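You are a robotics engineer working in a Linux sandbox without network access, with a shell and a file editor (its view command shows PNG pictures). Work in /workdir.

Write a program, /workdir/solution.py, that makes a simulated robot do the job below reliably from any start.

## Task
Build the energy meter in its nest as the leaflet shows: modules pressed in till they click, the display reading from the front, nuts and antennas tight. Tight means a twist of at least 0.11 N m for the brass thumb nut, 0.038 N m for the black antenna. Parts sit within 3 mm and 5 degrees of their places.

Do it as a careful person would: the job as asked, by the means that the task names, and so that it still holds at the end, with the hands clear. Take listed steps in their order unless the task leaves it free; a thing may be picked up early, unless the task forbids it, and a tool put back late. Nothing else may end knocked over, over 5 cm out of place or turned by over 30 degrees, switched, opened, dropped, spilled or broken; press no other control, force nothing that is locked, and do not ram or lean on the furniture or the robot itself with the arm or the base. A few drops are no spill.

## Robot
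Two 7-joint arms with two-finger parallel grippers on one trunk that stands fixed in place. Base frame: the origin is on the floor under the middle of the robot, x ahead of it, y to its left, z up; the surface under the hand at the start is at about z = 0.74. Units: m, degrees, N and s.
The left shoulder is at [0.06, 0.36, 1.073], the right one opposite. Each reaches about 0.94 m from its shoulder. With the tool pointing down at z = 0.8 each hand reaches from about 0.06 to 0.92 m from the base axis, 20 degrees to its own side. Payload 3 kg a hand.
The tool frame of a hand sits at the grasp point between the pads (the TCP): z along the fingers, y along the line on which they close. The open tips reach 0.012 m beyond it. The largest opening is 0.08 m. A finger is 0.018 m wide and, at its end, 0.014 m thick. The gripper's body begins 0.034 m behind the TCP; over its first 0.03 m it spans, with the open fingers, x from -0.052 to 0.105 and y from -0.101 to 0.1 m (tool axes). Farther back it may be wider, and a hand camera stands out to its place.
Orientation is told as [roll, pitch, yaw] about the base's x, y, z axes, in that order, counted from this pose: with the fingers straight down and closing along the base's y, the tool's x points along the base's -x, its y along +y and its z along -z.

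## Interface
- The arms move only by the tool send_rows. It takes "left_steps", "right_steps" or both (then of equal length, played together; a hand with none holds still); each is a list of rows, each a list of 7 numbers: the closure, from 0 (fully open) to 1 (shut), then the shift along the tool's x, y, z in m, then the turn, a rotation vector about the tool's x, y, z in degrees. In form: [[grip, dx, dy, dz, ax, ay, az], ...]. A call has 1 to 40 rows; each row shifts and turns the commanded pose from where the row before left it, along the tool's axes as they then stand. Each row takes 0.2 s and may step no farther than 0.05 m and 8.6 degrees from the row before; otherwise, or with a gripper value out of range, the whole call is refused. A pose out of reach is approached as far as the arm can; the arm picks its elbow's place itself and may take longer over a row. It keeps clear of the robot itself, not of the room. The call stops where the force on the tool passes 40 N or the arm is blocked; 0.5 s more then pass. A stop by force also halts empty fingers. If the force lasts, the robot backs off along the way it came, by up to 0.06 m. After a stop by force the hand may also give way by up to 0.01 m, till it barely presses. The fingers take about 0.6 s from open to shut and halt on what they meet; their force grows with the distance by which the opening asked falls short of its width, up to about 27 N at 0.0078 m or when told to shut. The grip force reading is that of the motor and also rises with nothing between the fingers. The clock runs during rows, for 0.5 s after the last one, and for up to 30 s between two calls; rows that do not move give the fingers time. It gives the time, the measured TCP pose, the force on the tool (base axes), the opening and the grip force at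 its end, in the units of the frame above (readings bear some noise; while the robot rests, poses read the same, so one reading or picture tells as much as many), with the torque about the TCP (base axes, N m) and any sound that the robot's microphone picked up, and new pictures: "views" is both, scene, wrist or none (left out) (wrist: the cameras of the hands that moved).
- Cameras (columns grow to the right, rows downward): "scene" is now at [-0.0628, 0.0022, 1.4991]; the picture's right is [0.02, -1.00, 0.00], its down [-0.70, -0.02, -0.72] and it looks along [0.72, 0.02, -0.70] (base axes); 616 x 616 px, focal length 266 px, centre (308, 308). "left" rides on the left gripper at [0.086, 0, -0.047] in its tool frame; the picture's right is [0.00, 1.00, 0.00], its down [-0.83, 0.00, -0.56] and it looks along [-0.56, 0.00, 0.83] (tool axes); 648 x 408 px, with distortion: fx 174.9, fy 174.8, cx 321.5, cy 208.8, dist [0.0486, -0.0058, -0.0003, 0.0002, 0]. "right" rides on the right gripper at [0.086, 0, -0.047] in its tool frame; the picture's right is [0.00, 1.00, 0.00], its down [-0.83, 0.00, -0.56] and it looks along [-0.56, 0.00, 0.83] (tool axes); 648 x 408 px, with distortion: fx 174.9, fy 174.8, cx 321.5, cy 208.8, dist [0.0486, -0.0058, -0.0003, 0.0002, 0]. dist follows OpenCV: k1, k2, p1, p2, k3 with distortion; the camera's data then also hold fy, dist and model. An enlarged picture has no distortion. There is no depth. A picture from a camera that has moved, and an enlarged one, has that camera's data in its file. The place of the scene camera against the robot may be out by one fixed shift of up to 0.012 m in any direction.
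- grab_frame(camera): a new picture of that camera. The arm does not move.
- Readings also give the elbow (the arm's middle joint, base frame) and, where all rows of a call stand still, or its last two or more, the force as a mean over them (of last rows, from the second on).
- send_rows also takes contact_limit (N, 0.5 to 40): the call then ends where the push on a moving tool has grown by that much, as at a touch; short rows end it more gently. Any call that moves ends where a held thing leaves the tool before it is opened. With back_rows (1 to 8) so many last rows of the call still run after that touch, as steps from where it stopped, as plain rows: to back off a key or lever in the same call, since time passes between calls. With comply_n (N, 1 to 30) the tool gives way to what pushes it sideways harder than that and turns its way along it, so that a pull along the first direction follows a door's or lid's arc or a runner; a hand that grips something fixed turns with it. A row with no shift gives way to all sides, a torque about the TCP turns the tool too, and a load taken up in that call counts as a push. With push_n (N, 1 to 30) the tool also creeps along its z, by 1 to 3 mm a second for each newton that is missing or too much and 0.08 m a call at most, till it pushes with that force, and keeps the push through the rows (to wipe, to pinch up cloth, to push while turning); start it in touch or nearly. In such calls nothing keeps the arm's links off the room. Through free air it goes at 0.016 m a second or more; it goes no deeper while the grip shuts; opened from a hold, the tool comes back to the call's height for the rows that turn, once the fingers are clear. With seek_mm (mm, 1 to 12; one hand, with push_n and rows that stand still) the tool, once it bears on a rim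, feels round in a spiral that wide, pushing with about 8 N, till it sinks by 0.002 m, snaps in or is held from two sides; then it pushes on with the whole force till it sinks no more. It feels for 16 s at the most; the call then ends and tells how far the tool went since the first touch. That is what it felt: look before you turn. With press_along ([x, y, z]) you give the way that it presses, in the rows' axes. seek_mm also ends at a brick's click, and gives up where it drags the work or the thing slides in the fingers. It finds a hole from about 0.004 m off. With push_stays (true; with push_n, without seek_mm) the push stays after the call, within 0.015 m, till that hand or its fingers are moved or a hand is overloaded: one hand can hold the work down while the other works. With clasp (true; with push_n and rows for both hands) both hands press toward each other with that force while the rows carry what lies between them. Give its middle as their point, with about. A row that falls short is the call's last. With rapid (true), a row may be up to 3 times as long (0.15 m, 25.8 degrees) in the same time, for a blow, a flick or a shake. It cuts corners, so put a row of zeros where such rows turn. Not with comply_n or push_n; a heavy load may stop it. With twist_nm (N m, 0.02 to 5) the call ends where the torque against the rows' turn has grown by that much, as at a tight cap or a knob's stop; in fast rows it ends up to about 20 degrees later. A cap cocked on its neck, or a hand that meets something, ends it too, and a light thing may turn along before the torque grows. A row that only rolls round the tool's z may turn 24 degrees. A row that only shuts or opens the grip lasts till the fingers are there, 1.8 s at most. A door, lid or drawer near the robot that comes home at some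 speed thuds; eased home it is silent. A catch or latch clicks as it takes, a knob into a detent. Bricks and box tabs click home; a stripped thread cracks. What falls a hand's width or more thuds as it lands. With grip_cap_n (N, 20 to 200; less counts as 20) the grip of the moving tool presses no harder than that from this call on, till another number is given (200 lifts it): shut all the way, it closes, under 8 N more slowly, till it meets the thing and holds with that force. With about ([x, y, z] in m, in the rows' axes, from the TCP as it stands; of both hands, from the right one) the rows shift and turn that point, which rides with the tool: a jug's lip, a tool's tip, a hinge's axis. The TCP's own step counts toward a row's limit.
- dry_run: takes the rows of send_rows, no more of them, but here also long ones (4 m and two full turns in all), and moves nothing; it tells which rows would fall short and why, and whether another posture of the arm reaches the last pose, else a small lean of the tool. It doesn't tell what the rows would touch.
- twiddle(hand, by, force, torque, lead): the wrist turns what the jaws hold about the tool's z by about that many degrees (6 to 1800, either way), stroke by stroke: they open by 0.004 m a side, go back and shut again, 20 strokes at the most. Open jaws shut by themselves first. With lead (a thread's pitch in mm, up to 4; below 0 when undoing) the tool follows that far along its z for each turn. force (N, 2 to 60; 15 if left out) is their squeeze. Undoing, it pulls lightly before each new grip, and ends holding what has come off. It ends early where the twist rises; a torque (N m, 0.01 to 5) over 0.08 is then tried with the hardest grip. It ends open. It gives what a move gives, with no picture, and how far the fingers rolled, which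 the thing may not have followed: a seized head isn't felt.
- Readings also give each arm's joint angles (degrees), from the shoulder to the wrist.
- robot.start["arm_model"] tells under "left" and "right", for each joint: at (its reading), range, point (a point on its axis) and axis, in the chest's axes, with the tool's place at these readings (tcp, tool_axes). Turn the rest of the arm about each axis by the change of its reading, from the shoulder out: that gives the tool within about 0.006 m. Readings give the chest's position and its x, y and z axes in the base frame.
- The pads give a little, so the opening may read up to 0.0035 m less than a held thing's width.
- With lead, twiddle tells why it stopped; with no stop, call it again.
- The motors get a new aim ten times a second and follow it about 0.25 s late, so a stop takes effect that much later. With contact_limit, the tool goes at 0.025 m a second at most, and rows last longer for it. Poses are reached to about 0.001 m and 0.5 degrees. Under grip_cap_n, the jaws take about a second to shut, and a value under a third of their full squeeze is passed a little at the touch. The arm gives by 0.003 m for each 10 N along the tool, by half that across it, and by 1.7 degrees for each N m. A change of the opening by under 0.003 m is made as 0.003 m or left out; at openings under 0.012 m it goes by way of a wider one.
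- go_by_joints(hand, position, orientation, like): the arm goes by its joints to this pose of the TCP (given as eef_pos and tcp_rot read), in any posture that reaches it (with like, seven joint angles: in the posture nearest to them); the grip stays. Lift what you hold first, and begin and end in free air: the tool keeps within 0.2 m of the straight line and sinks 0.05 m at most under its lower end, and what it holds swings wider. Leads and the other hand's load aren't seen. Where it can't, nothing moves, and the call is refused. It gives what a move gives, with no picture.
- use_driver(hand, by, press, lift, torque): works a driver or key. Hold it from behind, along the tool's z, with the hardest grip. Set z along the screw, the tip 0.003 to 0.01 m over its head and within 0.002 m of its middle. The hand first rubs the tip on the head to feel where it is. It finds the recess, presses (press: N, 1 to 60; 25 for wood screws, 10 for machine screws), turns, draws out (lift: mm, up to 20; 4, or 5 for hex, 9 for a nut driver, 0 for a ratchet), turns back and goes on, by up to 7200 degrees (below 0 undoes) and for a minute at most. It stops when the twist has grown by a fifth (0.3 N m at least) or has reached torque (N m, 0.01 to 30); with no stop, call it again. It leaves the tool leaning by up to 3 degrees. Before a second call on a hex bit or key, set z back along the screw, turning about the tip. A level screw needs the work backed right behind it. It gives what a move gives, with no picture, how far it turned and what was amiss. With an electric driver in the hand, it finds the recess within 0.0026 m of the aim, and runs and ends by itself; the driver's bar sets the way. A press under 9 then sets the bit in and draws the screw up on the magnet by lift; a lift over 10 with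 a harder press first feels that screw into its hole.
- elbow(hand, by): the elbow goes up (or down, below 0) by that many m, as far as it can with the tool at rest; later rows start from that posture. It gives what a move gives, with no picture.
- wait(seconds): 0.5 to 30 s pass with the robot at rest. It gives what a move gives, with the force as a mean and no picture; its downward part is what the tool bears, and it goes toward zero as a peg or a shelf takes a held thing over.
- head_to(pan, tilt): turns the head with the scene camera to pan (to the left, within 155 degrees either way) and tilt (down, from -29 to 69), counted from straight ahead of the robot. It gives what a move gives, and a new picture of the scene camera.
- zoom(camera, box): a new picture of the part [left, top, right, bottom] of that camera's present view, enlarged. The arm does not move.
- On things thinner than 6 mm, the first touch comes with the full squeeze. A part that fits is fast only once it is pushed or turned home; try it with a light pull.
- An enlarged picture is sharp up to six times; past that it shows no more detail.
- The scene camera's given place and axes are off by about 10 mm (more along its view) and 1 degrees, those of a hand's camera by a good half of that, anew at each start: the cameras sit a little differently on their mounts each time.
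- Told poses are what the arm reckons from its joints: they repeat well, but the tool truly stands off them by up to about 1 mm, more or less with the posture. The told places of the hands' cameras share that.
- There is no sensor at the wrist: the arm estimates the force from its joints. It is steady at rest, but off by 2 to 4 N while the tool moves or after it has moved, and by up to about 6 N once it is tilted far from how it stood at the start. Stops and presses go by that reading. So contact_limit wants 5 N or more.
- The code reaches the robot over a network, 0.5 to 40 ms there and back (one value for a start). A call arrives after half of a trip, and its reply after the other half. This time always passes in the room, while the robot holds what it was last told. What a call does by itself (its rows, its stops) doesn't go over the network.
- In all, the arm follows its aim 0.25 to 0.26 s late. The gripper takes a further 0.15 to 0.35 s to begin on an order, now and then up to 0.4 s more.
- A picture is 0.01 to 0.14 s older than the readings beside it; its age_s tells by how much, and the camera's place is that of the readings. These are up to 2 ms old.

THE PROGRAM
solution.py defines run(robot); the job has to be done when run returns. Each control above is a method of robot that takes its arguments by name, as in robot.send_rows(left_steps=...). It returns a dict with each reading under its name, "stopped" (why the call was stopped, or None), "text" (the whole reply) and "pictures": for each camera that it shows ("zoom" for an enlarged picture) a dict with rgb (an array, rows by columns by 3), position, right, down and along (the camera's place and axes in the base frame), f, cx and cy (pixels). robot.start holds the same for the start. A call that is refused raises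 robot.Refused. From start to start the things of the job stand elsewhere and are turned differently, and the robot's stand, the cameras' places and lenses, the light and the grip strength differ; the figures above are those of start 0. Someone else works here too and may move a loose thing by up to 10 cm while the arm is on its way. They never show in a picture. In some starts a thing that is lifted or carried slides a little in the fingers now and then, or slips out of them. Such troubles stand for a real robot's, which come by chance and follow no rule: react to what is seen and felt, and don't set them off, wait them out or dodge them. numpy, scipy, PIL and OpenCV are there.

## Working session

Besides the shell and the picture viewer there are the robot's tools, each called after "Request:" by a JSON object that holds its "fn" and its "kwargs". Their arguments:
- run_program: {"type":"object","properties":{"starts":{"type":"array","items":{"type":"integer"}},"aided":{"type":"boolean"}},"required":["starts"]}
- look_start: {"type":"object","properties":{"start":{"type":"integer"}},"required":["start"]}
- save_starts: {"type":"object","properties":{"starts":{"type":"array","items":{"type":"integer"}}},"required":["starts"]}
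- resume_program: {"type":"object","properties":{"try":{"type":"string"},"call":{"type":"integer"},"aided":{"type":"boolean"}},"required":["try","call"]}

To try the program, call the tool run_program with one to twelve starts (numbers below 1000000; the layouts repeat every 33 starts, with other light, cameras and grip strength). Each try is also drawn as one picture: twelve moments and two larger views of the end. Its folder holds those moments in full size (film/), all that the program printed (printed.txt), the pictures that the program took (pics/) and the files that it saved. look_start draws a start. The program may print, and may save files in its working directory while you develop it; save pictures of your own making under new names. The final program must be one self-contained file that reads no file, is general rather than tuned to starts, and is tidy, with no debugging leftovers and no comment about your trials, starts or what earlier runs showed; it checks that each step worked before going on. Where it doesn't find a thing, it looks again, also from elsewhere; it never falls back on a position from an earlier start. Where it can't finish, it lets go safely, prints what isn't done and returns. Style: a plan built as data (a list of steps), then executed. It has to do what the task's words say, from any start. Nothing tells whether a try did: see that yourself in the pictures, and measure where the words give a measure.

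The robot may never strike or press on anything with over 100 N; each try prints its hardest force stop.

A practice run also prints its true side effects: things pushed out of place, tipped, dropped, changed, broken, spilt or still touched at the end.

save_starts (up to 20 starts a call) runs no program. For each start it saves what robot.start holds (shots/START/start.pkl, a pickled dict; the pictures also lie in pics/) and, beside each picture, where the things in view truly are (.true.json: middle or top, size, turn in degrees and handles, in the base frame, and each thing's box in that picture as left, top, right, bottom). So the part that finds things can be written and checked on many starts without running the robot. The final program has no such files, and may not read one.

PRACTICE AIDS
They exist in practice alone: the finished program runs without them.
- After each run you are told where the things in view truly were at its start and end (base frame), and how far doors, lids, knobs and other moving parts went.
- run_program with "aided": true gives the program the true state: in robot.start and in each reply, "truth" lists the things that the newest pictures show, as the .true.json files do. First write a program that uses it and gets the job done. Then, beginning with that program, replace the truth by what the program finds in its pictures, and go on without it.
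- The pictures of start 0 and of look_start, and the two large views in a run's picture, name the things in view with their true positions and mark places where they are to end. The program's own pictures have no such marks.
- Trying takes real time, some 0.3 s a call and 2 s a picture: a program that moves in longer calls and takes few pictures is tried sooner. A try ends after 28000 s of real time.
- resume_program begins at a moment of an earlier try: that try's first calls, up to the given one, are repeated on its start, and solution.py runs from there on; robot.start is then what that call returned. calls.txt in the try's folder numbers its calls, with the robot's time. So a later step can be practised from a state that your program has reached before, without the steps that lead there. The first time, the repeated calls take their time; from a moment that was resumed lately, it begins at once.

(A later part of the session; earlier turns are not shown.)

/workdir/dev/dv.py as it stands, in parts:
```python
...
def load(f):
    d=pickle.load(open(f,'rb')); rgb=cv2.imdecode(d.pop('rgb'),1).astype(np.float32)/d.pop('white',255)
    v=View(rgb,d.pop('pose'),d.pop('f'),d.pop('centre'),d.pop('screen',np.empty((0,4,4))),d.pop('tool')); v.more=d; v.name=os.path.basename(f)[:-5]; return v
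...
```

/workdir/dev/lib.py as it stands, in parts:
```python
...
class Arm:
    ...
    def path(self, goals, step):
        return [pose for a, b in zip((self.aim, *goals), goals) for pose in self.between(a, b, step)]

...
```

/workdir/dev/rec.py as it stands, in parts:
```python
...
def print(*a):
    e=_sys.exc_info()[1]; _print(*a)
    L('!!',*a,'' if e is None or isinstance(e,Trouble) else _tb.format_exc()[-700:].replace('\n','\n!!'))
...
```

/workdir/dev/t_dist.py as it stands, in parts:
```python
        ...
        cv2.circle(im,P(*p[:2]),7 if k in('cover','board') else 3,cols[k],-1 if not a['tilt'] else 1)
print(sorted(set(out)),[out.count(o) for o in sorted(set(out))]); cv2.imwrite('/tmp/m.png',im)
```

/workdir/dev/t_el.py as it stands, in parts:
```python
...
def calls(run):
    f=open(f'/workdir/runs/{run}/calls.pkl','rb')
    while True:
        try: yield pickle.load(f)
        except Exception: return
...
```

Request:
{"fn": "run_program", "kwargs": {"starts": [3317,3318,3319,3320,3321,3322,3323,3324,3325,3326,3328,3331]}}

```text
start 3317: the program ran to its end; ended at 1827 s after 1181 calls; force stops 1, the hardest at 40 N; side effects: em base tipped; picture: runs/031_start3317/film.png
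truly, at the start (base frame, m): green power board middle [0.735, 0.27, 0.765], turned -90.0 degrees; purple logic board middle [0.647, 0.27, 0.763], turned -90.0 degrees; white meter cover middle [0.494, 0.313, 0.753], turned 1.0 degrees; cream spacer middle [0.665, -0.282, 0.76], turned 114.0 degrees; cream spacer middle [0.799, -0.07, 0.746], turned -97.0 degrees; cream spacer middle [0.37, -0.203, 0.752], turned 133.0 degrees; cream spacer middle [0.398, -0.144, 0.752], turned 157.0 degrees; black supply module middle [0.747, -0.125, 0.756], turned -90.0 degrees; blue transformer middle [0.892, -0.202, 0.747], turned -142.0 degrees; blue transformer middle [0.634, -0.132, 0.755], turned 136.0 degrees; blue transformer middle [0.774, -0.228, 0.755], turned 175.0 degrees; display module middle [0.68, -0.145, 0.754], turned -90.0 degrees; brown radio module middle [0.68, -0.215, 0.754], turned -90.0 degrees; brass thumb nut middle [0.56, -0.115, 0.754], turned -90.0 degrees; brass thumb nut middle [0.56, -0.167, 0.754], turned -90.0 degrees; brass thumb nut middle [0.572, -0.23, 0.754], turned -105.0 degrees
truly, at the end (base frame, m): green power board middle [0.535, 0.124, 0.772], turned -97.0 degrees; purple logic board middle [0.652, 0.292, 0.763], turned -101.0 degrees; white meter cover middle [0.493, 0.313, 0.753], turned 1.0 degrees; cream spacer middle [0.665, -0.282, 0.76], turned 114.0 degrees; cream spacer middle [0.799, -0.07, 0.746], turned -97.0 degrees; cream spacer middle [0.37, -0.203, 0.752], turned 133.0 degrees; cream spacer middle [0.398, -0.144, 0.752], turned 157.0 degrees; black supply module middle [0.54, 0.178, 0.771], turned -98.0 degrees; blue transformer middle [0.508, 0.062, 0.747], turned -4.0 degrees; blue transformer middle [0.535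, 0.146, 0.771], turned -97.0 degrees; blue transformer middle [0.645, 0.012, 0.757], turned -87.0 degrees; display module middle [0.68, -0.145, 0.754], turned -90.0 degrees; brown radio module middle [0.68, -0.215, 0.754], turned -90.0 degrees; brass thumb nut middle [0.56, -0.115, 0.754], turned -90.0 degrees; brass thumb nut middle [0.56, -0.167, 0.754], turned -90.0 degrees; brass thumb nut middle [0.572, -0.23, 0.754], turned -105.0 degrees
press transformer: the right arm was stopped: stopped in row 35 (right hand): the held thing left the tool; the commanded pose is now the measured one
press transformer: the transformer does not click
press transformer: the transformer does not click
press transformer: no hand gets at the transformer where it was
press transformer: the right arm was stopped: stopped in row 15 (right hand): the force on the tool passed its limit at 40 N (the readings are from after the stop); the commanded pose is now the measured one
press transformer: the transformer has been moved
press transformer: the transformer has been moved
press transformer: no hand gets at the transformer where it was
press transformer: no hand gets at the transformer where it was
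press transformer: no hand gets at the transformer where it was
press transformer: no hand gets at the transformer where it was
press transformer: no hand gets at the transformer where it was
press transformer: no hand gets at the transformer where it was
press transformer: no hand gets at the transformer where it was
Not done: press transformer, lay spacer, lay spacer, lay spacer, lay spacer, lay logic board, press display, press radio module, lay cover, screw thumb nut, screw thumb nut, screw thumb nut, screw thumb nut, screw antenna, screw antenna

start 3318: the program ran to its end; ended at 2366 s after 1006 calls; force stops 0; side effects: none; picture: runs/031_start3318/film.png
truly, at the start (base frame, m): green power board middle [0.788, 0.336, 0.765], turned -93.0 degrees; purple logic board middle [0.697, 0.32, 0.763], turned -90.0 degrees; white meter cover middle [0.559, 0.283, 0.753], turned 179.0 degrees; cream spacer middle [0.805, 0.16, 0.76], turned -88.0 degrees; cream spacer middle [0.895, -0.218, 0.752], turned -117.0 degrees; cream spacer middle [0.69, -0.14, 0.76], turned -170.0 degrees; cream spacer middle [0.905, -0.155, 0.752], turned 1.0 degrees; black supply module middle [0.797, -0.075, 0.756], turned -90.0 degrees; blue transformer middle [0.851, -0.137, 0.749], turned -1.0 degrees; blue transformer middle [0.667, -0.248, 0.755], turned -171.0 degrees; blue transformer middle [0.539, -0.093, 0.747], turned 39.0 degrees; display module middle [0.73, -0.095, 0.754], turned -90.0 degrees; brown radio module middle [0.73, -0.165, 0.754], turned -90.0 degrees; brass thumb nut middle [0.61, -0.065, 0.754], turned -90.0 degrees; brass thumb nut middle [0.61, -0.117, 0.754], turned -90.0 degrees; brass thumb nut middle [0.626, -0.181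, 0.754], turned 113.0 degrees
truly, at the end (base frame, m): green power board middle [0.693, 0.089, 0.77], turned -90.0 degrees; purple logic board middle [0.694, 0.09, 0.794], turned -90.0 degrees; white meter cover middle [0.694, 0.104, 0.798], turned -90.0 degrees; cream spacer middle [0.715, 0.169, 0.775], turned 165.0 degrees; cream spacer middle [0.673, 0.039, 0.775], turned -127.0 degrees; cream spacer middle [0.673, 0.17, 0.775], turned -170.0 degrees; cream spacer middle [0.716, 0.04, 0.775], turned 0.0 degrees; black supply module middle [0.693, 0.143, 0.772], turned -90.0 degrees; blue transformer middle [0.693, 0.087, 0.773], turned 90.0 degrees; blue transformer middle [0.693, 0.063, 0.773], turned 90.0 degrees; blue transformer middle [0.693, 0.111, 0.773], turned 90.0 degrees; display module middle [0.694, 0.138, 0.796], turned -90.0 degrees; brown radio module middle [0.694, 0.068, 0.796], turned -90.0 degrees; brass thumb nut middle [0.715, 0.169, 0.813], turned 149.0 degrees; brass thumb nut middle [0.673, 0.169, 0.813], turned -4.0 degrees; brass thumb nut middle [0.715, 0.039, 0.813], turned -129.0 degrees
lay spacer: the spacer is not where it was seen
The meter is built.

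start 3319: the program ran to its end; ended at 2416 s after 1031 calls; force stops 0; side effects: none; picture: runs/031_start3319/film.png
truly, at the start (base frame, m): green power board middle [0.735, 0.22, 0.765], turned -90.0 degrees; purple logic board middle [0.647, 0.22, 0.763], turned -90.0 degrees; white meter cover middle [0.542, 0.245, 0.757], turned -104.0 degrees; cream spacer middle [0.76, -0.14, 0.76], turned -27.0 degrees; cream spacer middle [0.739, -0.25, 0.76], turned 116.0 degrees; cream spacer middle [0.864, -0.233, 0.752], turned 177.0 degrees; cream spacer middle [0.773, -0.223, 0.76], turned -54.0 degrees; black supply module middle [0.747, -0.175, 0.756], turned -90.0 degrees; blue transformer middle [0.495, -0.19, 0.747], turned -148.0 degrees; blue transformer middle [0.791, -0.306, 0.753], turned 0.0 degrees; blue transformer middle [0.621, -0.379, 0.747], turned -168.0 degrees; display module middle [0.68, -0.195, 0.754], turned -90.0 degrees; brown radio module middle [0.68, -0.265, 0.754], turned -90.0 degrees; brass thumb nut middle [0.574, -0.152, 0.754], turned 178.0 degrees; brass thumb nut middle [0.56, -0.217, 0.754], turned -90.0 degrees; brass thumb nut middle [0.56, -0.269, 0.754], turned -90.0 degrees
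truly, at the end (base frame, m): green power board middle [0.645, -0.01, 0.77], turned -90.0 degrees; purple logic board middle [0.643, -0.011, 0.794], turned -90.0 degrees; white meter cover middle [0.644, 0.004, 0.798], turned -90.0 degrees; cream spacer middle [0.665, 0.07, 0.775], turned 31.0 degrees; cream spacer middle [0.665, -0.06, 0.775], turned -166.0 degrees; cream spacer middle [0.623, -0.061, 0.775], turned 175.0 degrees; cream spacer middle [0.623, 0.07, 0.775], turned -173.0 degrees; black supply module middle [0.644, 0.044, 0.772], turned -90.0 degrees; blue transformer middle [0.645, 0.012, 0.773], turned 90.0 degrees; blue transformer middle [0.645, -0.012, 0.773], turned -90.0 degrees; blue transformer middle [0.645, -0.036, 0.773], turned 90.0 degrees; display module middle [0.643, 0.037, 0.796], turned -90.0 degrees; brown radio module middle [0.643, -0.033, 0.796], turned -90.0 degrees; brass thumb nut middle [0.665, 0.069, 0.813], turned 55.0 degrees; brass thumb nut middle [0.623, 0.069, 0.813], turned 58.0 degrees; brass thumb nut middle [0.665, -0.061, 0.813], turned 134.0 degrees
press transformer: the fingers missed the transformer
press display: the display has been moved
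The meter is built.

start 3320: the program ran to its end; ended at 2785 s after 1351 calls; force stops 0; side effects: none; picture: runs/031_start3320/film.png
truly, at the start (base frame, m): green power board middle [0.735, 0.27, 0.765], turned -90.0 degrees; purple logic board middle [0.521, 0.312, 0.754], turned 33.0 degrees; white meter cover middle [0.467, 0.112, 0.749], turned 113.0 degrees; cream spacer middle [0.478, -0.135, 0.752], turned 68.0 degrees; cream spacer middle [0.489, -0.166, 0.752], turned 26.0 degrees; cream spacer middle [0.782, 0.027, 0.76], turned 70.0 degrees; cream spacer middle [0.656, -0.264, 0.76], turned 112.0 degrees; black supply module middle [0.747, -0.125, 0.756], turned -90.0 degrees; blue transformer middle [0.912, -0.275, 0.747], turned -37.0 degrees; blue transformer middle [0.803, -0.216, 0.747], turned -101.0 degrees; blue transformer middle [0.802, -0.11, 0.747], turned 8.0 degrees; display module middle [0.68, -0.145, 0.754], turned -90.0 degrees; brown radio module middle [0.662, -0.203, 0.754], turned 1.0 degrees; brass thumb nut middle [0.56, -0.115, 0.754], turned -90.0 degrees; brass thumb nut middle [0.579, -0.148, 0.754], turned 75.0 degrees; brass thumb nut middle [0.56, -0.219, 0.754], turned -90.0 degrees
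truly, at the end (base frame, m): green power board middle [0.645, 0.04, 0.77], turned -90.0 degrees; purple logic board middle [0.645, 0.039, 0.794], turned -90.0 degrees; white meter cover middle [0.645, 0.055, 0.798], turned -90.0 degrees; cream spacer middle [0.624, 0.119, 0.775], turned 53.0 degrees; cream spacer middle [0.666, -0.01, 0.775], turned -67.0 degrees; cream spacer middle [0.666, 0.12, 0.775], turned -48.0 degrees; cream spacer middle [0.624, -0.011, 0.775], turned -82.0 degrees; black supply module middle [0.645, 0.094, 0.772], turned -90.0 degrees; blue transformer middle [0.645, 0.014, 0.773], turned 90.0 degrees; blue transformer middle [0.645, 0.038, 0.773], turned 90.0 degrees; blue transformer middle [0.645, 0.062, 0.773], turned 90.0 degrees; display module middle [0.645, 0.087, 0.796], turned -90.0 degrees; brown radio module middle [0.645, 0.017, 0.796], turned -89.0 degrees; brass thumb nut middle [0.665, 0.119, 0.813], turned 70.0 degrees; brass thumb nut middle [0.623, 0.119, 0.813], turned -10.0 degrees; brass thumb nut middle [0.666, -0.011, 0.813], turned 113.0 degrees
press transformer: the transformer has been moved
press transformer: no hand gets at the transformer where it was
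lay spacer: the spacer is not where it was seen
press radio module: the right arm was stopped: stopped in row 11 (right hand): the held thing left the tool; the commanded pose is now the measured one
lay cover: the right arm was stopped: stopped in row 11 (right hand): the held thing left the tool; the commanded pose is now the measured one
screw thumb nut: the right arm was stopped: stopped in row 21 (right hand): the held thing left the tool; the commanded pose is now the measured one
The meter is built.

start 3321: the program ran to its end; ended at 2702 s after 1258 calls; force stops 0; side effects: none; picture: runs/031_start3321/film.png
truly, at the start (base frame, m): green power board middle [0.785, 0.27, 0.765], turned -90.0 degrees; purple logic board middle [0.697, 0.27, 0.763], turned -90.0 degrees; white meter cover middle [0.589, 0.218, 0.757], turned 112.0 degrees; cream spacer middle [0.825, -0.258, 0.76], turned 180.0 degrees; cream spacer middle [0.818, 0.096, 0.76], turned -47.0 degrees; cream spacer middle [0.534, -0.137, 0.752], turned -79.0 degrees; cream spacer middle [0.701, -0.308, 0.76], turned 36.0 degrees; black supply module middle [0.779, -0.128, 0.756], turned -125.0 degrees; blue transformer middle [0.871, -0.268, 0.747], turned 12.0 degrees; blue transformer middle [0.628, -0.319, 0.752], turned -90.0 degrees; blue transformer middle [0.734, -0.299, 0.755], turned -78.0 degrees; display module middle [0.73, -0.145, 0.754], turned -90.0 degrees; brown radio module middle [0.73, -0.215, 0.754], turned -90.0 degrees; brass thumb nut middle [0.601, -0.098, 0.754], turned -162.0 degrees; brass thumb nut middle [0.61, -0.167, 0.754], turned -90.0 degrees; brass thumb nut middle [0.61, -0.219, 0.754], turned -90.0 degrees
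truly, at the end (base frame, m): green power board middle [0.694, 0.039, 0.77], turned -90.0 degrees; purple logic board middle [0.694, 0.039, 0.794], turned -90.0 degrees; white meter cover middle [0.694, 0.055, 0.798], turned -90.0 degrees; cream spacer middle [0.715, -0.01, 0.776], turned -43.0 degrees; cream spacer middle [0.715, 0.12, 0.775], turned -65.0 degrees; cream spacer middle [0.673, 0.119, 0.775], turned 67.0 degrees; cream spacer middle [0.673, -0.011, 0.775], turned 67.0 degrees; black supply module middle [0.694, 0.093, 0.772], turned -90.0 degrees; blue transformer middle [0.694, 0.037, 0.773], turned -90.0 degrees; blue transformer middle [0.694, 0.013, 0.773], turned -89.0 degrees; blue transformer middle [0.694, 0.061, 0.773], turned 90.0 degrees; display module middle [0.694, 0.087, 0.796], turned -90.0 degrees; brown radio module middle [0.694, 0.017, 0.796], turned -90.0 degrees; brass thumb nut middle [0.715, 0.12, 0.813], turned 175.0 degrees; brass thumb nut middle [0.673, 0.12, 0.813], turned 35.0 degrees; brass thumb nut middle [0.715, -0.01, 0.813], turned 41.0 degrees
lay spacer: the spacer is not where it was seen
lay spacer: the spacer sits askew in the fingers
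lay spacer: the left arm was stopped: stopped in row 12 (left hand): the held thing left the tool; the commanded pose is now the measured one
lay cover: the left arm was stopped: stopped in row 10 (left hand): the held thing left the tool; the commanded pose is now the measured one
lay cover: the right arm was stopped: stopped in row 8 (right hand): the held thing left the tool; the commanded pose is now the measured one
The meter is built.

start 3322: the program ran to its end; ended at 2343 s after 981 calls; force stops 0; side effects: none; picture: runs/031_start3322/film.png
truly, at the start (base frame, m): green power board middle [0.735, 0.27, 0.765], turned -90.0 degrees; purple logic board middle [0.559, 0.305, 0.754], turned -48.0 degrees; white meter cover middle [0.44, 0.0, 0.749], turned 62.0 degrees; cream spacer middle [0.777, 0.071, 0.76], turned -163.0 degrees; cream spacer middle [0.465, -0.121, 0.752], turned -52.0 degrees; cream spacer middle [0.747, -0.25, 0.76], turned -96.0 degrees; cream spacer middle [0.713, -0.214, 0.76], turned -69.0 degrees; black supply module middle [0.725, -0.141, 0.756], turned -30.0 degrees; blue transformer middle [0.798, 0.025, 0.751], turned 0.0 degrees; blue transformer middle [0.78, -0.121, 0.755], turned 2.0 degrees; blue transformer middle [0.84, -0.21, 0.747], turned -19.0 degrees; display module middle [0.68, -0.145, 0.754], turned -90.0 degrees; brown radio module middle [0.68, -0.215, 0.754], turned -90.0 degrees; brass thumb nut middle [0.56, -0.115, 0.754], turned -90.0 degrees; brass thumb nut middle [0.56, -0.167, 0.754], turned -90.0 degrees; brass thumb nut middle [0.56, -0.219, 0.754], turned -90.0 degrees
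truly, at the end (base frame, m): green power board middle [0.645, 0.039, 0.77], turned -90.0 degrees; purple logic board middle [0.645, 0.039, 0.794], turned -90.0 degrees; white meter cover middle [0.645, 0.055, 0.798], turned -90.0 degrees; cream spacer middle [0.665, 0.12, 0.775], turned 93.0 degrees; cream spacer middle [0.624, 0.12, 0.775], turned -22.0 degrees; cream spacer middle [0.624, -0.01, 0.775], turned 68.0 degrees; cream spacer middle [0.665, -0.011, 0.775], turned 21.0 degrees; black supply module middle [0.645, 0.093, 0.772], turned -90.0 degrees; blue transformer middle [0.645, 0.061, 0.773], turned -90.0 degrees; blue transformer middle [0.645, 0.037, 0.773], turned 90.0 degrees; blue transformer middle [0.645, 0.013, 0.773], turned -90.0 degrees; display module middle [0.645, 0.087, 0.796], turned -90.0 degrees; brown radio module middle [0.644, 0.017, 0.796], turned -90.0 degrees; brass thumb nut middle [0.665, 0.119, 0.813], turned -64.0 degrees; brass thumb nut middle [0.623, 0.119, 0.813], turned -38.0 degrees; brass thumb nut middle [0.665, -0.011, 0.813], turned 160.0 degrees
press transformer: the transformer has been moved
lay spacer: the spacer is not where it was seen
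The meter is built.

start 3323: the program ran to its end; ended at 2273 s after 981 calls; force stops 0; side effects: none; picture: runs/031_start3323/film.png
truly, at the start (base frame, m): green power board middle [0.785, 0.22, 0.765], turned -90.0 degrees; purple logic board middle [0.697, 0.22, 0.763], turned -90.0 degrees; white meter cover middle [0.556, 0.208, 0.753], turned -68.0 degrees; cream spacer middle [0.822, -0.233, 0.76], turned -99.0 degrees; cream spacer middle [0.742, -0.302, 0.76], turned -9.0 degrees; cream spacer middle [0.733, -0.368, 0.752], turned 70.0 degrees; cream spacer middle [0.622, -0.245, 0.76], turned -3.0 degrees; black supply module middle [0.797, -0.175, 0.756], turned -90.0 degrees; blue transformer middle [0.848, 0.096, 0.747], turned -74.0 degrees; blue transformer middle [0.907, -0.25, 0.747], turned 92.0 degrees; blue transformer middle [0.852, -0.037, 0.747], turned 27.0 degrees; display module middle [0.73, -0.195, 0.754], turned -90.0 degrees; brown radio module middle [0.73, -0.265, 0.754], turned -90.0 degrees; brass thumb nut middle [0.61, -0.165, 0.754], turned -90.0 degrees; brass thumb nut middle [0.629, -0.203, 0.754], turned 25.0 degrees; brass thumb nut middle [0.624, -0.285, 0.754], turned -92.0 degrees
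truly, at the end (base frame, m): green power board middle [0.695, -0.01, 0.77], turned -90.0 degrees; purple logic board middle [0.695, -0.01, 0.794], turned -90.0 degrees; white meter cover middle [0.694, 0.004, 0.798], turned -90.0 degrees; cream spacer middle [0.673, -0.06, 0.776], turned -158.0 degrees; cream spacer middle [0.674, 0.069, 0.775], turned 22.0 degrees; cream spacer middle [0.715, -0.06, 0.776], turned 25.0 degrees; cream spacer middle [0.716, 0.069, 0.775], turned -50.0 degrees; black supply module middle [0.695, 0.044, 0.772], turned -89.0 degrees; blue transformer middle [0.695, -0.012, 0.773], turned -89.0 degrees; blue transformer middle [0.695, -0.036, 0.773], turned -90.0 degrees; blue transformer middle [0.695, 0.012, 0.773], turned 90.0 degrees; display module middle [0.695, 0.038, 0.796], turned -90.0 degrees; brown radio module middle [0.695, -0.032, 0.796], turned -90.0 degrees; brass thumb nut middle [0.715, 0.069, 0.813], turned -87.0 degrees; brass thumb nut middle [0.673, 0.069, 0.813], turned -4.0 degrees; brass thumb nut middle [0.715, -0.061, 0.813], turned 151.0 degrees
The meter is built.

start 3324: the program ran to its end; ended at 1769 s after 1158 calls; force stops 0; side effects: none; picture: runs/031_start3324/film.png
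truly, at the start (base frame, m): green power board middle [0.522, 0.213, 0.748], turned 77.0 degrees; purple logic board middle [0.697, 0.27, 0.763], turned -90.0 degrees; white meter cover middle [0.509, -0.044, 0.749], turned -103.0 degrees; cream spacer middle [0.865, -0.223, 0.752], turned -27.0 degrees; cream spacer middle [0.677, -0.323, 0.752], turned -28.0 degrees; cream spacer middle [0.495, -0.241, 0.752], turned -78.0 degrees; cream spacer middle [0.827, -0.062, 0.76], turned -82.0 degrees; black supply module middle [0.797, -0.125, 0.756], turned -90.0 degrees; blue transformer middle [0.706, -0.283, 0.755], turned -138.0 degrees; blue transformer middle [0.823, -0.322, 0.751], turned -71.0 degrees; blue transformer middle [0.887, -0.302, 0.747], turned -7.0 degrees; display module middle [0.711, -0.162, 0.754], turned -64.0 degrees; brown radio module middle [0.73, -0.215, 0.754], turned -90.0 degrees; brass thumb nut middle [0.61, -0.115, 0.754], turned -90.0 degrees; brass thumb nut middle [0.61, -0.167, 0.754], turned -90.0 degrees; brass thumb nut middle [0.61, -0.219, 0.754], turned -90.0 degrees
truly, at the end (base frame, m): green power board middle [0.696, 0.039, 0.77], turned -90.0 degrees; purple logic board middle [0.696, 0.27, 0.763], turned -90.0 degrees; white meter cover middle [0.509, -0.044, 0.749], turned -103.0 degrees; cream spacer middle [0.865, -0.223, 0.752], turned -27.0 degrees; cream spacer middle [0.677, -0.323, 0.752], turned -28.0 degrees; cream spacer middle [0.495, -0.241, 0.752], turned -78.0 degrees; cream spacer middle [0.827, -0.062, 0.76], turned -82.0 degrees; black supply module middle [0.696, 0.093, 0.772], turned -90.0 degrees; blue transformer middle [0.696, 0.061, 0.773], turned -90.0 degrees; blue transformer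 middle [0.696, 0.037, 0.773], turned -90.0 degrees; blue transformer middle [0.843, -0.295, 0.747], turned -19.0 degrees; display module middle [0.71, -0.162, 0.754], turned -64.0 degrees; brown radio module middle [0.729, -0.215, 0.754], turned -90.0 degrees; brass thumb nut middle [0.61, -0.115, 0.754], turned -90.0 degrees; brass thumb nut middle [0.61, -0.167, 0.754], turned -90.0 degrees; brass thumb nut middle [0.61, -0.219, 0.754], turned -90.0 degrees
press transformer: the fingers do not get down to the transformer
press transformer: no hand gets at the transformer where it was
press transformer: no hand gets at the transformer where it was
press transformer: no hand gets at the transformer where it was
press transformer: no hand gets at the transformer where it was
press transformer: no hand gets at the transformer where it was
press transformer: no hand gets at the transformer where it was
press transformer: no hand gets at the transformer where it was
press transformer: no hand gets at the transformer where it was
press transformer: no hand gets at the transformer where it was
press transformer: no hand gets at the transformer where it was
press transformer: no hand gets at the transformer where it was
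press transformer: the antenna sits askew in the fingers
press transformer: no hand gets at the transformer where it was
press transformer: no hand gets at the transformer where it was
Not done: press transformer, lay spacer, lay spacer, lay spacer, lay spacer, lay logic board, press display, press radio module, lay cover, screw thumb nut, screw thumb nut, screw thumb nut, screw thumb nut, screw antenna, screw antenna

start 3325: the program ran to its end; ended at 4910 s after 3715 calls; force stops 0; side effects: none; picture: runs/031_start3325/film.png
truly, at the start (base frame, m): green power board middle [0.735, 0.37, 0.765], turned -90.0 degrees; purple logic board middle [0.46, 0.336, 0.751], turned -15.0 degrees; white meter cover middle [0.495, 0.118, 0.753], turned 82.0 degrees; cream spacer middle [0.775, 0.203, 0.76], turned 11.0 degrees; cream spacer middle [0.911, -0.106, 0.752], turned 129.0 degrees; cream spacer middle [0.749, 0.01, 0.76], turned 139.0 degrees; black supply module middle [0.758, -0.042, 0.756], turned 176.0 degrees; blue transformer middle [0.667, -0.174, 0.755], turned 146.0 degrees; blue transformer middle [0.799, 0.171, 0.751], turned 0.0 degrees; blue transformer middle [0.52, -0.196, 0.753], turned -180.0 degrees; display module middle [0.697, -0.037, 0.754], turned 127.0 degrees; brown radio module middle [0.697, -0.111, 0.754], turned -130.0 degrees; brass thumb nut middle [0.56, -0.015, 0.754], turned -90.0 degrees; brass thumb nut middle [0.568, -0.06, 0.754], turned 52.0 degrees; brass thumb nut middle [0.56, -0.119, 0.754], turned -90.0 degrees; brass thumb nut middle [0.56, -0.171, 0.754], turned -90.0 degrees
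truly, at the end (base frame, m): green power board middle [0.646, 0.14, 0.77], turned -90.0 degrees; purple logic board middle [0.441, 0.321, 0.75], turned 180.0 degrees; white meter cover middle [0.495, 0.118, 0.753], turned 82.0 degrees; cream spacer middle [0.666, 0.22, 0.776], turned -94.0 degrees; cream spacer middle [0.624, 0.09, 0.776], turned -146.0 degrees; cream spacer middle [0.666, 0.09, 0.776], turned 112.0 degrees; cream spacer middle [0.624, 0.22, 0.776], turned 50.0 degrees; black supply module middle [0.646, 0.194, 0.772], turned -91.0 degrees; blue transformer middle [0.646, 0.138, 0.773], turned 90.0 degrees; blue transformer middle [0.646, 0.162, 0.773], turned 90.0 degrees; blue transformer middle [0.646, 0.114, 0.773], turned -90.0 degrees; display module middle [0.697, -0.037, 0.754], turned 127.0 degrees; brown radio module middle [0.697, -0.111, 0.754], turned -130.0 degrees; brass thumb nut middle [0.56, -0.015, 0.754], turned -90.0 degrees; brass thumb nut middle [0.568, -0.06, 0.754], turned 52.0 degrees; brass thumb nut middle [0.56, -0.119, 0.754], turned -90.0 degrees
lay spacer: the antenna does not get behind the part
lay spacer: no hand gets at the spacer where it was
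lay logic board: the logic board does not come to lie right
lay logic board: the logic board does not come to lie right
lay logic board: the logic board does not come to lie right
lay logic board: the logic board does not come to lie right
lay logic board: the logic board does not come to lie right
lay logic board: the logic board does not come to lie right
lay logic board: the logic board does not come to lie right
lay logic board: the logic board does not come to lie right
lay logic board: the logic board does not come to lie right
lay logic board: the logic board does not come to lie right
lay logic board: the logic board does not come to lie right
lay logic board: the logic board does not come to lie right
lay logic board: the logic board does not come to lie right
lay logic board: the logic board does not come to lie right
Not done: lay logic board, press display, press radio module, lay cover, screw thumb nut, screw thumb nut, screw thumb nut, screw thumb nut, screw antenna, screw antenna

start 3326: the program ran to its end; ended at 2674 s after 1208 calls; force stops 1, the hardest at 40 N; side effects: none; picture: runs/031_start3326/film.png
truly, at the start (base frame, m): green power board middle [0.735, 0.27, 0.765], turned -90.0 degrees; purple logic board middle [0.647, 0.27, 0.763], turned -90.0 degrees; white meter cover middle [0.423, 0.045, 0.749], turned -51.0 degrees; cream spacer middle [0.38, -0.247, 0.752], turned -85.0 degrees; cream spacer middle [0.447, -0.242, 0.752], turned -105.0 degrees; cream spacer middle [0.47, -0.152, 0.752], turned 122.0 degrees; cream spacer middle [0.476, -0.28, 0.752], turned 152.0 degrees; black supply module middle [0.747, -0.125, 0.756], turned -90.0 degrees; blue transformer middle [0.775, 0.027, 0.755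], turned -47.0 degrees; blue transformer middle [0.746, -0.296, 0.755], turned -88.0 degrees; blue transformer middle [0.433, -0.136, 0.747], turned 37.0 degrees; display module middle [0.663, -0.16, 0.754], turned 164.0 degrees; brown radio module middle [0.68, -0.215, 0.754], turned -90.0 degrees; brass thumb nut middle [0.56, -0.115, 0.754], turned -90.0 degrees; brass thumb nut middle [0.577, -0.149, 0.754], turned -34.0 degrees; brass thumb nut middle [0.56, -0.219, 0.754], turned -90.0 degrees
truly, at the end (base frame, m): green power board middle [0.644, 0.039, 0.77], turned -90.0 degrees; purple logic board middle [0.645, 0.039, 0.794], turned -90.0 degrees; white meter cover middle [0.645, 0.055, 0.798], turned -90.0 degrees; cream spacer middle [0.623, -0.01, 0.775], turned -109.0 degrees; cream spacer middle [0.623, 0.12, 0.775], turned -73.0 degrees; cream spacer middle [0.665, 0.12, 0.775], turned 23.0 degrees; black supply module middle [0.644, 0.093, 0.772], turned -91.0 degrees; blue transformer middle [0.644, 0.061, 0.773], turned 90.0 degrees; blue transformer middle [0.644, 0.013, 0.773], turned 90.0 degrees; blue transformer middle [0.644, 0.037, 0.773], turned 90.0 degrees; display module middle [0.645, 0.087, 0.796], turned -90.0 degrees; brown radio module middle [0.645, 0.017, 0.796], turned -90.0 degrees; brass thumb nut middle [0.665, 0.12, 0.813], turned -40.0 degrees; brass thumb nut middle [0.623, 0.12, 0.813], turned -169.0 degrees; brass thumb nut middle [0.665, -0.01, 0.813], turned -66.0 degrees; brass thumb nut middle [0.623, -0.01, 0.813], turned 80.0 degrees
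lay spacer: the left arm was stopped: stopped in row 11 (left hand): the held thing left the tool; the commanded pose is now the measured one
The meter is built.

start 3328: the program ran to its end; ended at 2484 s after 1107 calls; force stops 0; side effects: none; picture: runs/031_start3328/film.png
truly, at the start (base frame, m): green power board middle [0.735, 0.32, 0.765], turned -90.0 degrees; purple logic board middle [0.647, 0.32, 0.763], turned -90.0 degrees; white meter cover middle [0.4, 0.374, 0.749], turned -123.0 degrees; cream spacer middle [0.795, 0.069, 0.752], turned 161.0 degrees; cream spacer middle [0.716, -0.117, 0.76], turned 18.0 degrees; cream spacer middle [0.484, -0.276, 0.752], turned 172.0 degrees; black supply module middle [0.747, -0.075, 0.756], turned -90.0 degrees; blue transformer middle [0.784, -0.129, 0.755], turned -16.0 degrees; blue transformer middle [0.474, -0.109, 0.747], turned 44.0 degrees; blue transformer middle [0.679, -0.275, 0.747], turned 8.0 degrees; display module middle [0.68, -0.095, 0.754], turned -90.0 degrees; brown radio module middle [0.68, -0.165, 0.754], turned -90.0 degrees; brass thumb nut middle [0.563, -0.049, 0.754], turned 90.0 degrees; brass thumb nut middle [0.56, -0.117, 0.754], turned -90.0 degrees; brass thumb nut middle [0.56, -0.169, 0.754], turned -90.0 degrees; brass thumb nut middle [0.56, -0.221, 0.754], turned -90.0 degrees
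truly, at the end (base frame, m): green power board middle [0.645, 0.089, 0.77], turned -90.0 degrees; purple logic board middle [0.645, 0.089, 0.794], turned -90.0 degrees; white meter cover middle [0.645, 0.105, 0.798], turned -90.0 degrees; cream spacer middle [0.666, 0.169, 0.775], turned -156.0 degrees; cream spacer middle [0.624, 0.169, 0.775], turned -174.0 degrees; cream spacer middle [0.623, 0.04, 0.775], turned 85.0 degrees; black supply module middle [0.645, 0.143, 0.772], turned -90.0 degrees; blue transformer middle [0.645, 0.111, 0.773], turned -90.0 degrees; blue transformer middle [0.645, 0.087, 0.773], turned -90.0 degrees; blue transformer middle [0.645, 0.063, 0.773], turned -90.0 degrees; display module middle [0.645, 0.137, 0.796], turned -90.0 degrees; brown radio module middle [0.645, 0.067, 0.796], turned -89.0 degrees; brass thumb nut middle [0.666, 0.169, 0.813], turned 78.0 degrees; brass thumb nut middle [0.624, 0.169, 0.813], turned -166.0 degrees; brass thumb nut middle [0.665, 0.039, 0.813], turned 107.0 degrees; brass thumb nut middle [0.623, 0.039, 0.813], turned 80.0 degrees
press supply module: the supply module is not where it was seen
lay spacer: the spacer is not where it was seen
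The meter is built.

start 3331: the program ran to its end; ended at 2861 s after 1363 calls; force stops 0; side effects: none; picture: runs/031_start3331/film.png
truly, at the start (base frame, m): green power board middle [0.784, 0.267, 0.765], turned 170.0 degrees; purple logic board middle [0.541, -0.038, 0.752], turned 1.0 degrees; white meter cover middle [0.533, 0.097, 0.753], turned 28.0 degrees; cream spacer middle [0.882, -0.25, 0.752], turned 129.0 degrees; cream spacer middle [0.688, -0.328, 0.76], turned -156.0 degrees; cream spacer middle [0.847, -0.3, 0.746], turned -90.0 degrees; black supply module middle [0.797, -0.175, 0.756], turned -90.0 degrees; blue transformer middle [0.56, -0.171, 0.747], turned -8.0 degrees; blue transformer middle [0.922, -0.253, 0.747], turned -169.0 degrees; blue transformer middle [0.795, -0.087, 0.755], turned 112.0 degrees; display module middle [0.73, -0.195, 0.754], turned -90.0 degrees; brown radio module middle [0.73, -0.265, 0.754], turned -90.0 degrees; brass thumb nut middle [0.601, -0.148, 0.754], turned -54.0 degrees; brass thumb nut middle [0.61, -0.217, 0.754], turned -90.0 degrees; brass thumb nut middle [0.61, -0.269, 0.754], turned -90.0 degrees; brass thumb nut middle [0.61, -0.321, 0.754], turned -90.0 degrees
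truly, at the end (base frame, m): green power board middle [0.694, -0.01, 0.77], turned -90.0 degrees; purple logic board middle [0.694, -0.011, 0.794], turned -90.0 degrees; white meter cover middle [0.695, 0.005, 0.798], turned -90.0 degrees; cream spacer middle [0.715, -0.061, 0.775], turned 70.0 degrees; cream spacer middle [0.673, 0.069, 0.775], turned -127.0 degrees; cream spacer middle [0.673, -0.061, 0.775], turned -157.0 degrees; black supply module middle [0.694, 0.044, 0.772], turned -90.0 degrees; blue transformer middle [0.694, -0.012, 0.773], turned 90.0 degrees; blue transformer middle [0.694, -0.036, 0.773], turned 90.0 degrees; blue transformer middle [0.694, 0.012, 0.773], turned -90.0 degrees; display module middle [0.694, 0.037, 0.796], turned -90.0 degrees; brown radio module middle [0.694, -0.033, 0.796], turned -90.0 degrees; brass thumb nut middle [0.716, 0.069, 0.813], turned 4.0 degrees; brass thumb nut middle [0.674, 0.069, 0.813], turned -118.0 degrees; brass thumb nut middle [0.716, -0.061, 0.813], turned 169.0 degrees; brass thumb nut middle [0.674, -0.061, 0.813], turned -33.0 degrees
press transformer: the fingers do not get down to the transformer
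press transformer: no hand gets at the transformer where it was
lay spacer: the spacer is not where it was seen
lay spacer: the fingers do not get down to the spacer
lay spacer: the fingers do not get down to the spacer
The meter is built.
```

```bash
cd /workdir/runs; ls 031_start3317 031_start3317/pics | head -30; ls 031_start3317/pics | wc -l; head -5 031_start3317/calls.txt; ls 031_start3317/pics | tail -5; cat 031_start3317/pics/$(ls 031_start3317/pics | grep json | tail -1)
```

```text
031_start3317:
calls.txt
film
film.png
pics
printed.txt
solution.py

031_start3317/pics:
000_left.json
000_left.png
000_right.json
000_right.png
000_scene.json
000_scene.png
007_zoom.json
007_zoom.png
011_zoom.json
011_zoom.png
017_zoom.json
017_zoom.png
021_zoom.json
021_zoom.png
023_zoom.json
023_zoom.png
024_zoom.json
024_zoom.png
029_zoom.json
029_zoom.png
034_zoom.json
482
1 2.8 s send_rows
2 4.5 s send_rows
3 7.5 s send_rows
4 9.8 s send_rows
5 10.8 s wait
977_zoom.png
984_zoom.json
984_zoom.png
994_zoom.json
994_zoom.png
{"position": [0.5347, -0.1365, 0.8763], "right": [0.7027, -0.7115, -0.0014], "down": [-0.5861, -0.58, 0.5658], "along": [-0.4033, -0.3967, -0.8246], "f": 555.1, "cx": 348.8, "cy": 57.6, "age_s": 0.02}
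```

View /workdir/runs/031_start3317/film.png

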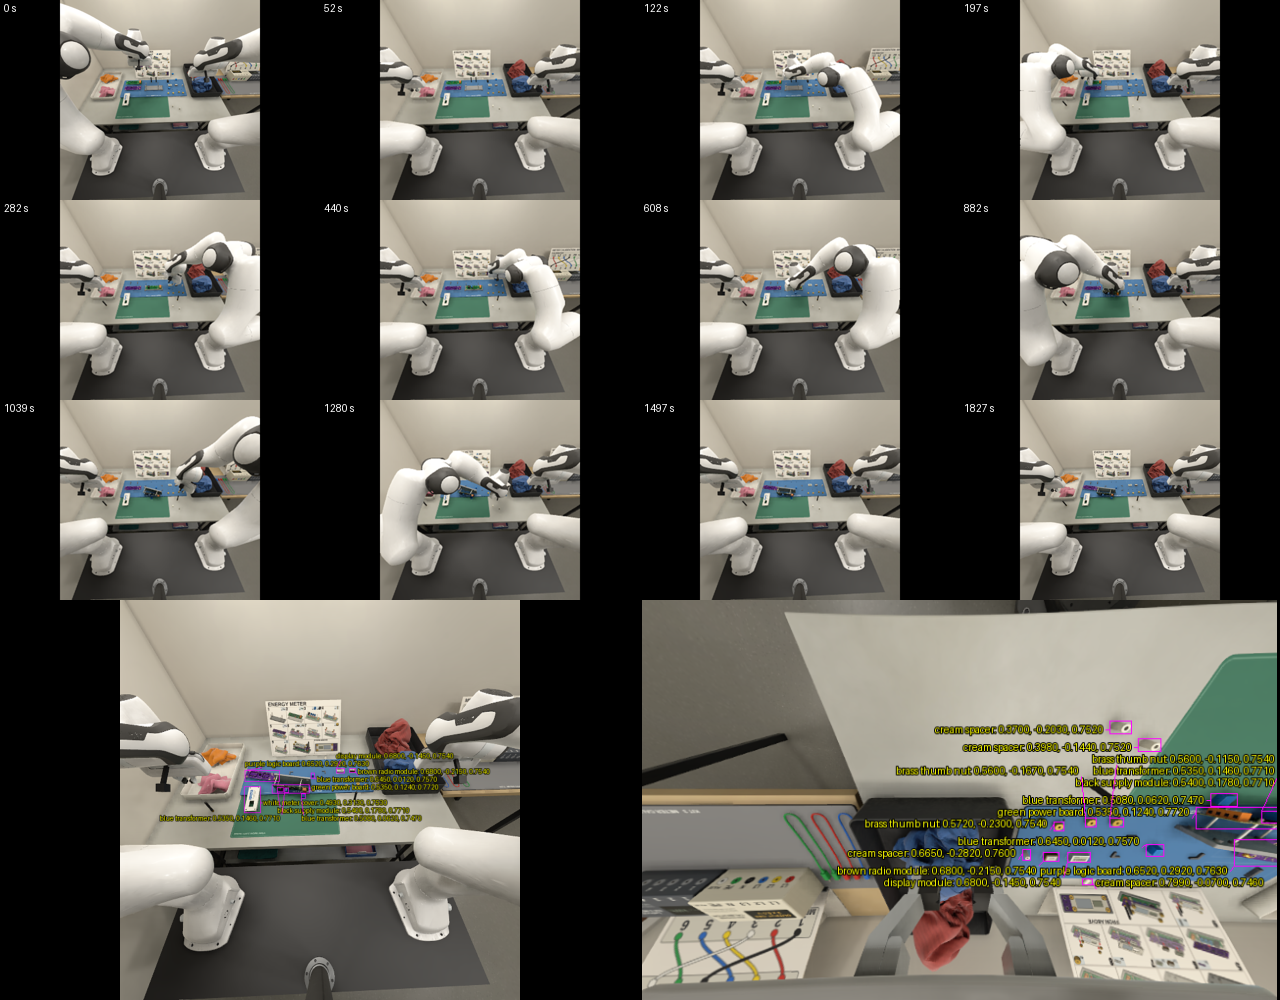

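```bash
cd /workdir/dev; cat > pm.py <<'E'
"""pm.py RUN a b COLS SIZE : montage of a run's own pictures"""
import sys,glob,json,cv2,numpy as np,os
run,a,b,cols,size=sys.argv[1],*map(int,sys.argv[2:6]); ims=[]
T={int(l.split()[0]):l.split()[1] for l in open(f'/workdir/runs/{run}/calls.txt')}
for n in range(a,b+1):
    f=f'/workdir/runs/{run}/pics/{n:03d}_zoom.png'
    if not os.path.exists(f): continue
    im=cv2.imread(f); j=json.load(open(f[:-3]+'json')); s=size/max(im.shape[:2]); im=cv2.resize(im,None,fx=s,fy=s,interpolation=cv2.INTER_AREA)
    t=np.zeros((size,size,3),np.uint8); t[:im.shape[0],:im.shape[1]]=im[:size,:size]
    cv2.putText(t,f'{n} {T.get(n)}s',(2,12),0,.42,(0,0,255),1); cv2.putText(t,' '.join('%d'%(1000*x) for x in j['position']),(2,size-4),0,.4,(0,255,255),1); ims.append(t)
while len(ims)%cols: ims.append(0*ims[0])
cv2.imwrite('/tmp/m.png',np.vstack([np.hstack(ims[i:i+cols]) for i in range(0,len(ims),cols)])); print(len(ims))
E
awk '$2>380 && $2<1050 {printf "%s:%s:%s ",$1,int($2),substr($4,1,2)}' ../runs/031_start3317/calls.txt | fold -w 220 | head -40
```

```text
246:380:wa 247:380:zo 248:381:se 249:384:se 250:385:wa 251:386:se 252:388:se 253:388:dr 254:391:se 255:392:wa 256:392:zo 257:392:zo 258:392:se 259:393:wa 260:396:se 261:403:se 262:405:se 263:407:se 264:407:dr 265:410:se 
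266:411:el 267:412:wa 268:413:zo 269:413:dr 270:416:se 271:417:wa 272:417:zo 273:420:dr 274:423:se 275:424:el 276:425:wa 277:425:zo 278:428:dr 279:428:dr 280:428:dr 281:434:se 282:435:el 283:436:wa 284:436:zo 285:437:se 
286:440:se 287:441:wa 288:442:se 289:444:se 290:444:dr 291:448:se 292:449:wa 293:449:zo 294:452:se 295:454:se 296:455:se 297:455:dr 298:458:se 299:459:wa 300:459:zo 301:459:dr 302:463:se 303:464:wa 304:464:zo 305:467:dr 
306:467:dr 307:467:dr 308:473:se 309:474:el 310:475:wa 311:475:zo 312:476:se 313:479:se 314:480:wa 315:481:se 316:483:se 317:483:dr 318:491:se 319:494:se 320:495:wa 321:495:zo 322:498:se 323:500:se 324:501:se 325:501:dr 
326:506:se 327:507:el 328:508:wa 329:508:zo 330:508:dr 331:511:se 332:512:wa 333:512:zo 334:515:dr 335:515:dr 336:515:dr 337:516:se 338:517:wa 339:517:zo 340:518:se 341:521:se 342:522:wa 343:524:se 344:525:se 345:525:dr 
346:529:se 347:530:wa 348:530:zo 349:530:zo 350:531:se 351:532:wa 352:535:se 353:539:se 354:540:se 355:541:se 356:541:dr 357:545:se 358:546:wa 359:546:zo 360:546:dr 361:554:se 362:555:el 363:556:wa 364:556:zo 365:563:dr 
366:563:dr 367:563:dr 368:571:se 369:572:wa 370:572:zo 371:573:se 372:576:se 373:577:wa 374:578:se 375:580:se 376:580:dr 377:588:se 378:589:wa 379:589:se 380:589:dr 381:596:se 382:597:wa 383:597:zo 384:599:dr 385:601:se 
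386:602:wa 387:602:zo 388:603:dr 389:603:dr 390:603:dr 391:607:se 392:608:wa 393:608:zo 394:609:se 395:612:se 396:613:wa 397:615:se 398:616:se 399:616:dr 400:622:se 401:623:wa 402:623:zo 403:623:zo 404:624:se 405:625:wa 
406:627:se 407:641:se 408:643:se 409:644:se 410:646:se 411:648:se 412:652:se 413:653:se 414:654:wa 415:655:se 416:656:wa 417:658:se 418:658:dr 419:660:se 420:661:wa 421:661:zo 422:661:dr 423:665:se 424:666:wa 425:666:zo 
426:668:dr 427:671:se 428:672:el 429:673:wa 430:673:zo 431:673:dr 432:680:se 433:681:el 434:682:wa 435:682:zo 436:691:dr 437:691:dr 438:691:dr 439:694:se 440:695:wa 441:695:zo 442:696:se 443:699:se 444:700:wa 445:702:se 
446:703:se 447:703:dr 448:707:se 449:708:wa 450:708:zo 451:711:se 452:713:se 453:714:se 454:714:dr 455:716:se 456:717:wa 457:717:zo 458:717:dr 459:717:dr 460:717:dr 461:718:se 462:719:wa 463:719:zo 464:720:se 465:723:se 
466:724:wa 467:726:se 468:727:se 469:727:dr 470:731:se 471:732:wa 472:732:zo 473:732:zo 474:733:se 475:734:wa 476:737:se 477:754:se 478:755:se 479:756:wa 480:758:se 481:759:se 482:761:se 483:764:se 484:767:se 485:768:se 
486:769:wa 487:771:se 488:772:wa 489:773:se 490:774:wa 491:776:se 492:776:dr 493:780:se 494:781:el 495:782:wa 496:782:zo 497:782:dr 498:785:se 499:786:wa 500:787:zo 501:791:dr 502:795:se 503:796:wa 504:796:zo 505:796:dr 
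506:796:dr 507:796:dr 508:804:se 509:804:el 510:805:wa 511:805:zo 512:806:se 513:809:se 514:810:wa 515:811:se 516:813:se 517:814:wa 518:814:zo 519:815:dr 520:819:se 521:822:se 522:824:se 523:826:se 524:826:dr 525:831:se 
526:831:el 527:832:wa 528:832:zo 529:835:se 530:837:se 531:838:se 532:839:wa 533:841:se 534:841:dr 535:843:se 536:844:wa 537:844:zo 538:845:dr 539:849:se 540:849:se 541:850:wa 542:850:zo 543:850:dr 544:854:se 545:855:wa 
546:856:se 547:856:dr 548:860:se 549:861:el 550:861:zo 551:861:zo 552:861:zo 553:861:zo 554:861:zo 555:861:zo 556:863:dr 557:868:se 558:869:wa 559:869:zo 560:869:dr 561:872:se 562:874:el 563:875:wa 564:875:zo 565:877:dr 
566:880:se 567:881:wa 568:881:zo 569:882:dr 570:888:se 571:889:el 572:890:wa 573:890:zo 574:891:wa 575:892:se 576:892:dr 577:898:se 578:899:wa 579:899:zo 580:901:dr 581:904:se 582:905:wa 583:905:zo 584:905:dr 585:912:se 
586:913:el 587:914:wa 588:914:zo 589:917:dr 590:925:se 591:926:el 592:927:wa 593:927:zo 594:927:dr 595:934:se 596:936:el 597:937:wa 598:937:zo 599:939:dr 600:946:se 601:948:el 602:949:wa 603:949:zo 604:949:dr 605:951:se 
606:952:wa 607:952:zo 608:952:dr 609:958:se 610:959:el 611:960:wa 612:960:zo 613:961:wa 614:963:se 615:963:dr 616:969:se 617:970:wa 618:970:zo 619:971:dr 620:978:se 621:979:wa 622:979:zo 623:979:dr 624:986:se 625:987:el 
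626:988:wa 627:988:zo 628:990:dr 629:998:se 630:999:el 631:1000:wa 632:1000:zo 633:1000:dr 634:1001:se 635:1002:wa 636:1002:zo 637:1002:dr 638:1009:se 639:1009:zo 640:1009:zo 641:1009:zo 642:1009:zo 643:1009:zo 644:1009:
zo 645:1011:dr 646:1016:se 647:1017:wa 648:1017:zo 649:1017:dr 650:1019:se 651:1020:wa 652:1020:zo 653:1020:dr 654:1022:se 655:1023:wa 656:1023:zo 657:1023:dr 658:1027:se 659:1028:wa 660:1028:zo 661:1033:dr 662:1038:se 6
63:1039:wa 664:1039:zo 665:1039:dr 666:1039:dr 667:1039:dr 668:1044:se 669:1045:wa 670:1045:zo 671:1046:se 672:1049:se 
```

```bash
cd /workdir/dev; python3 pm.py 031_start3317 340 600 9 170
```

```text
45
```

View /tmp/m.png

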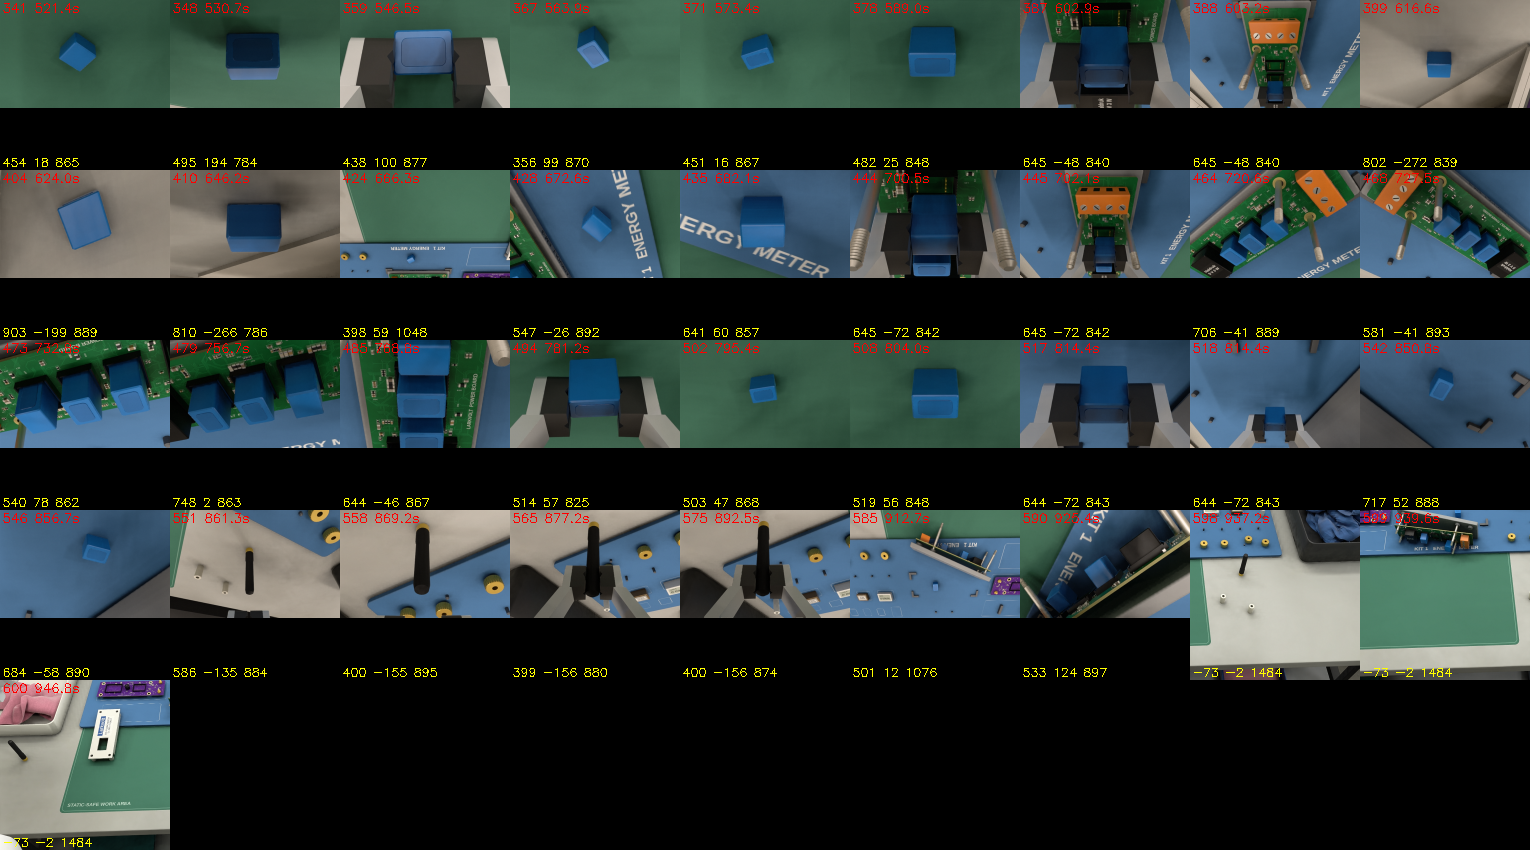

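```bash
cd /workdir/dev; python3 pm.py 031_start3317 428 495 3 520; sed -n 1,3p ../runs/031_start3317/printed.txt
```

```text
12
press transformer: the right arm was stopped: stopped in row 35 (right hand): the held thing left the tool; the commanded pose is now the measured one
press transformer: the transformer does not click
press transformer: the transformer does not click
```

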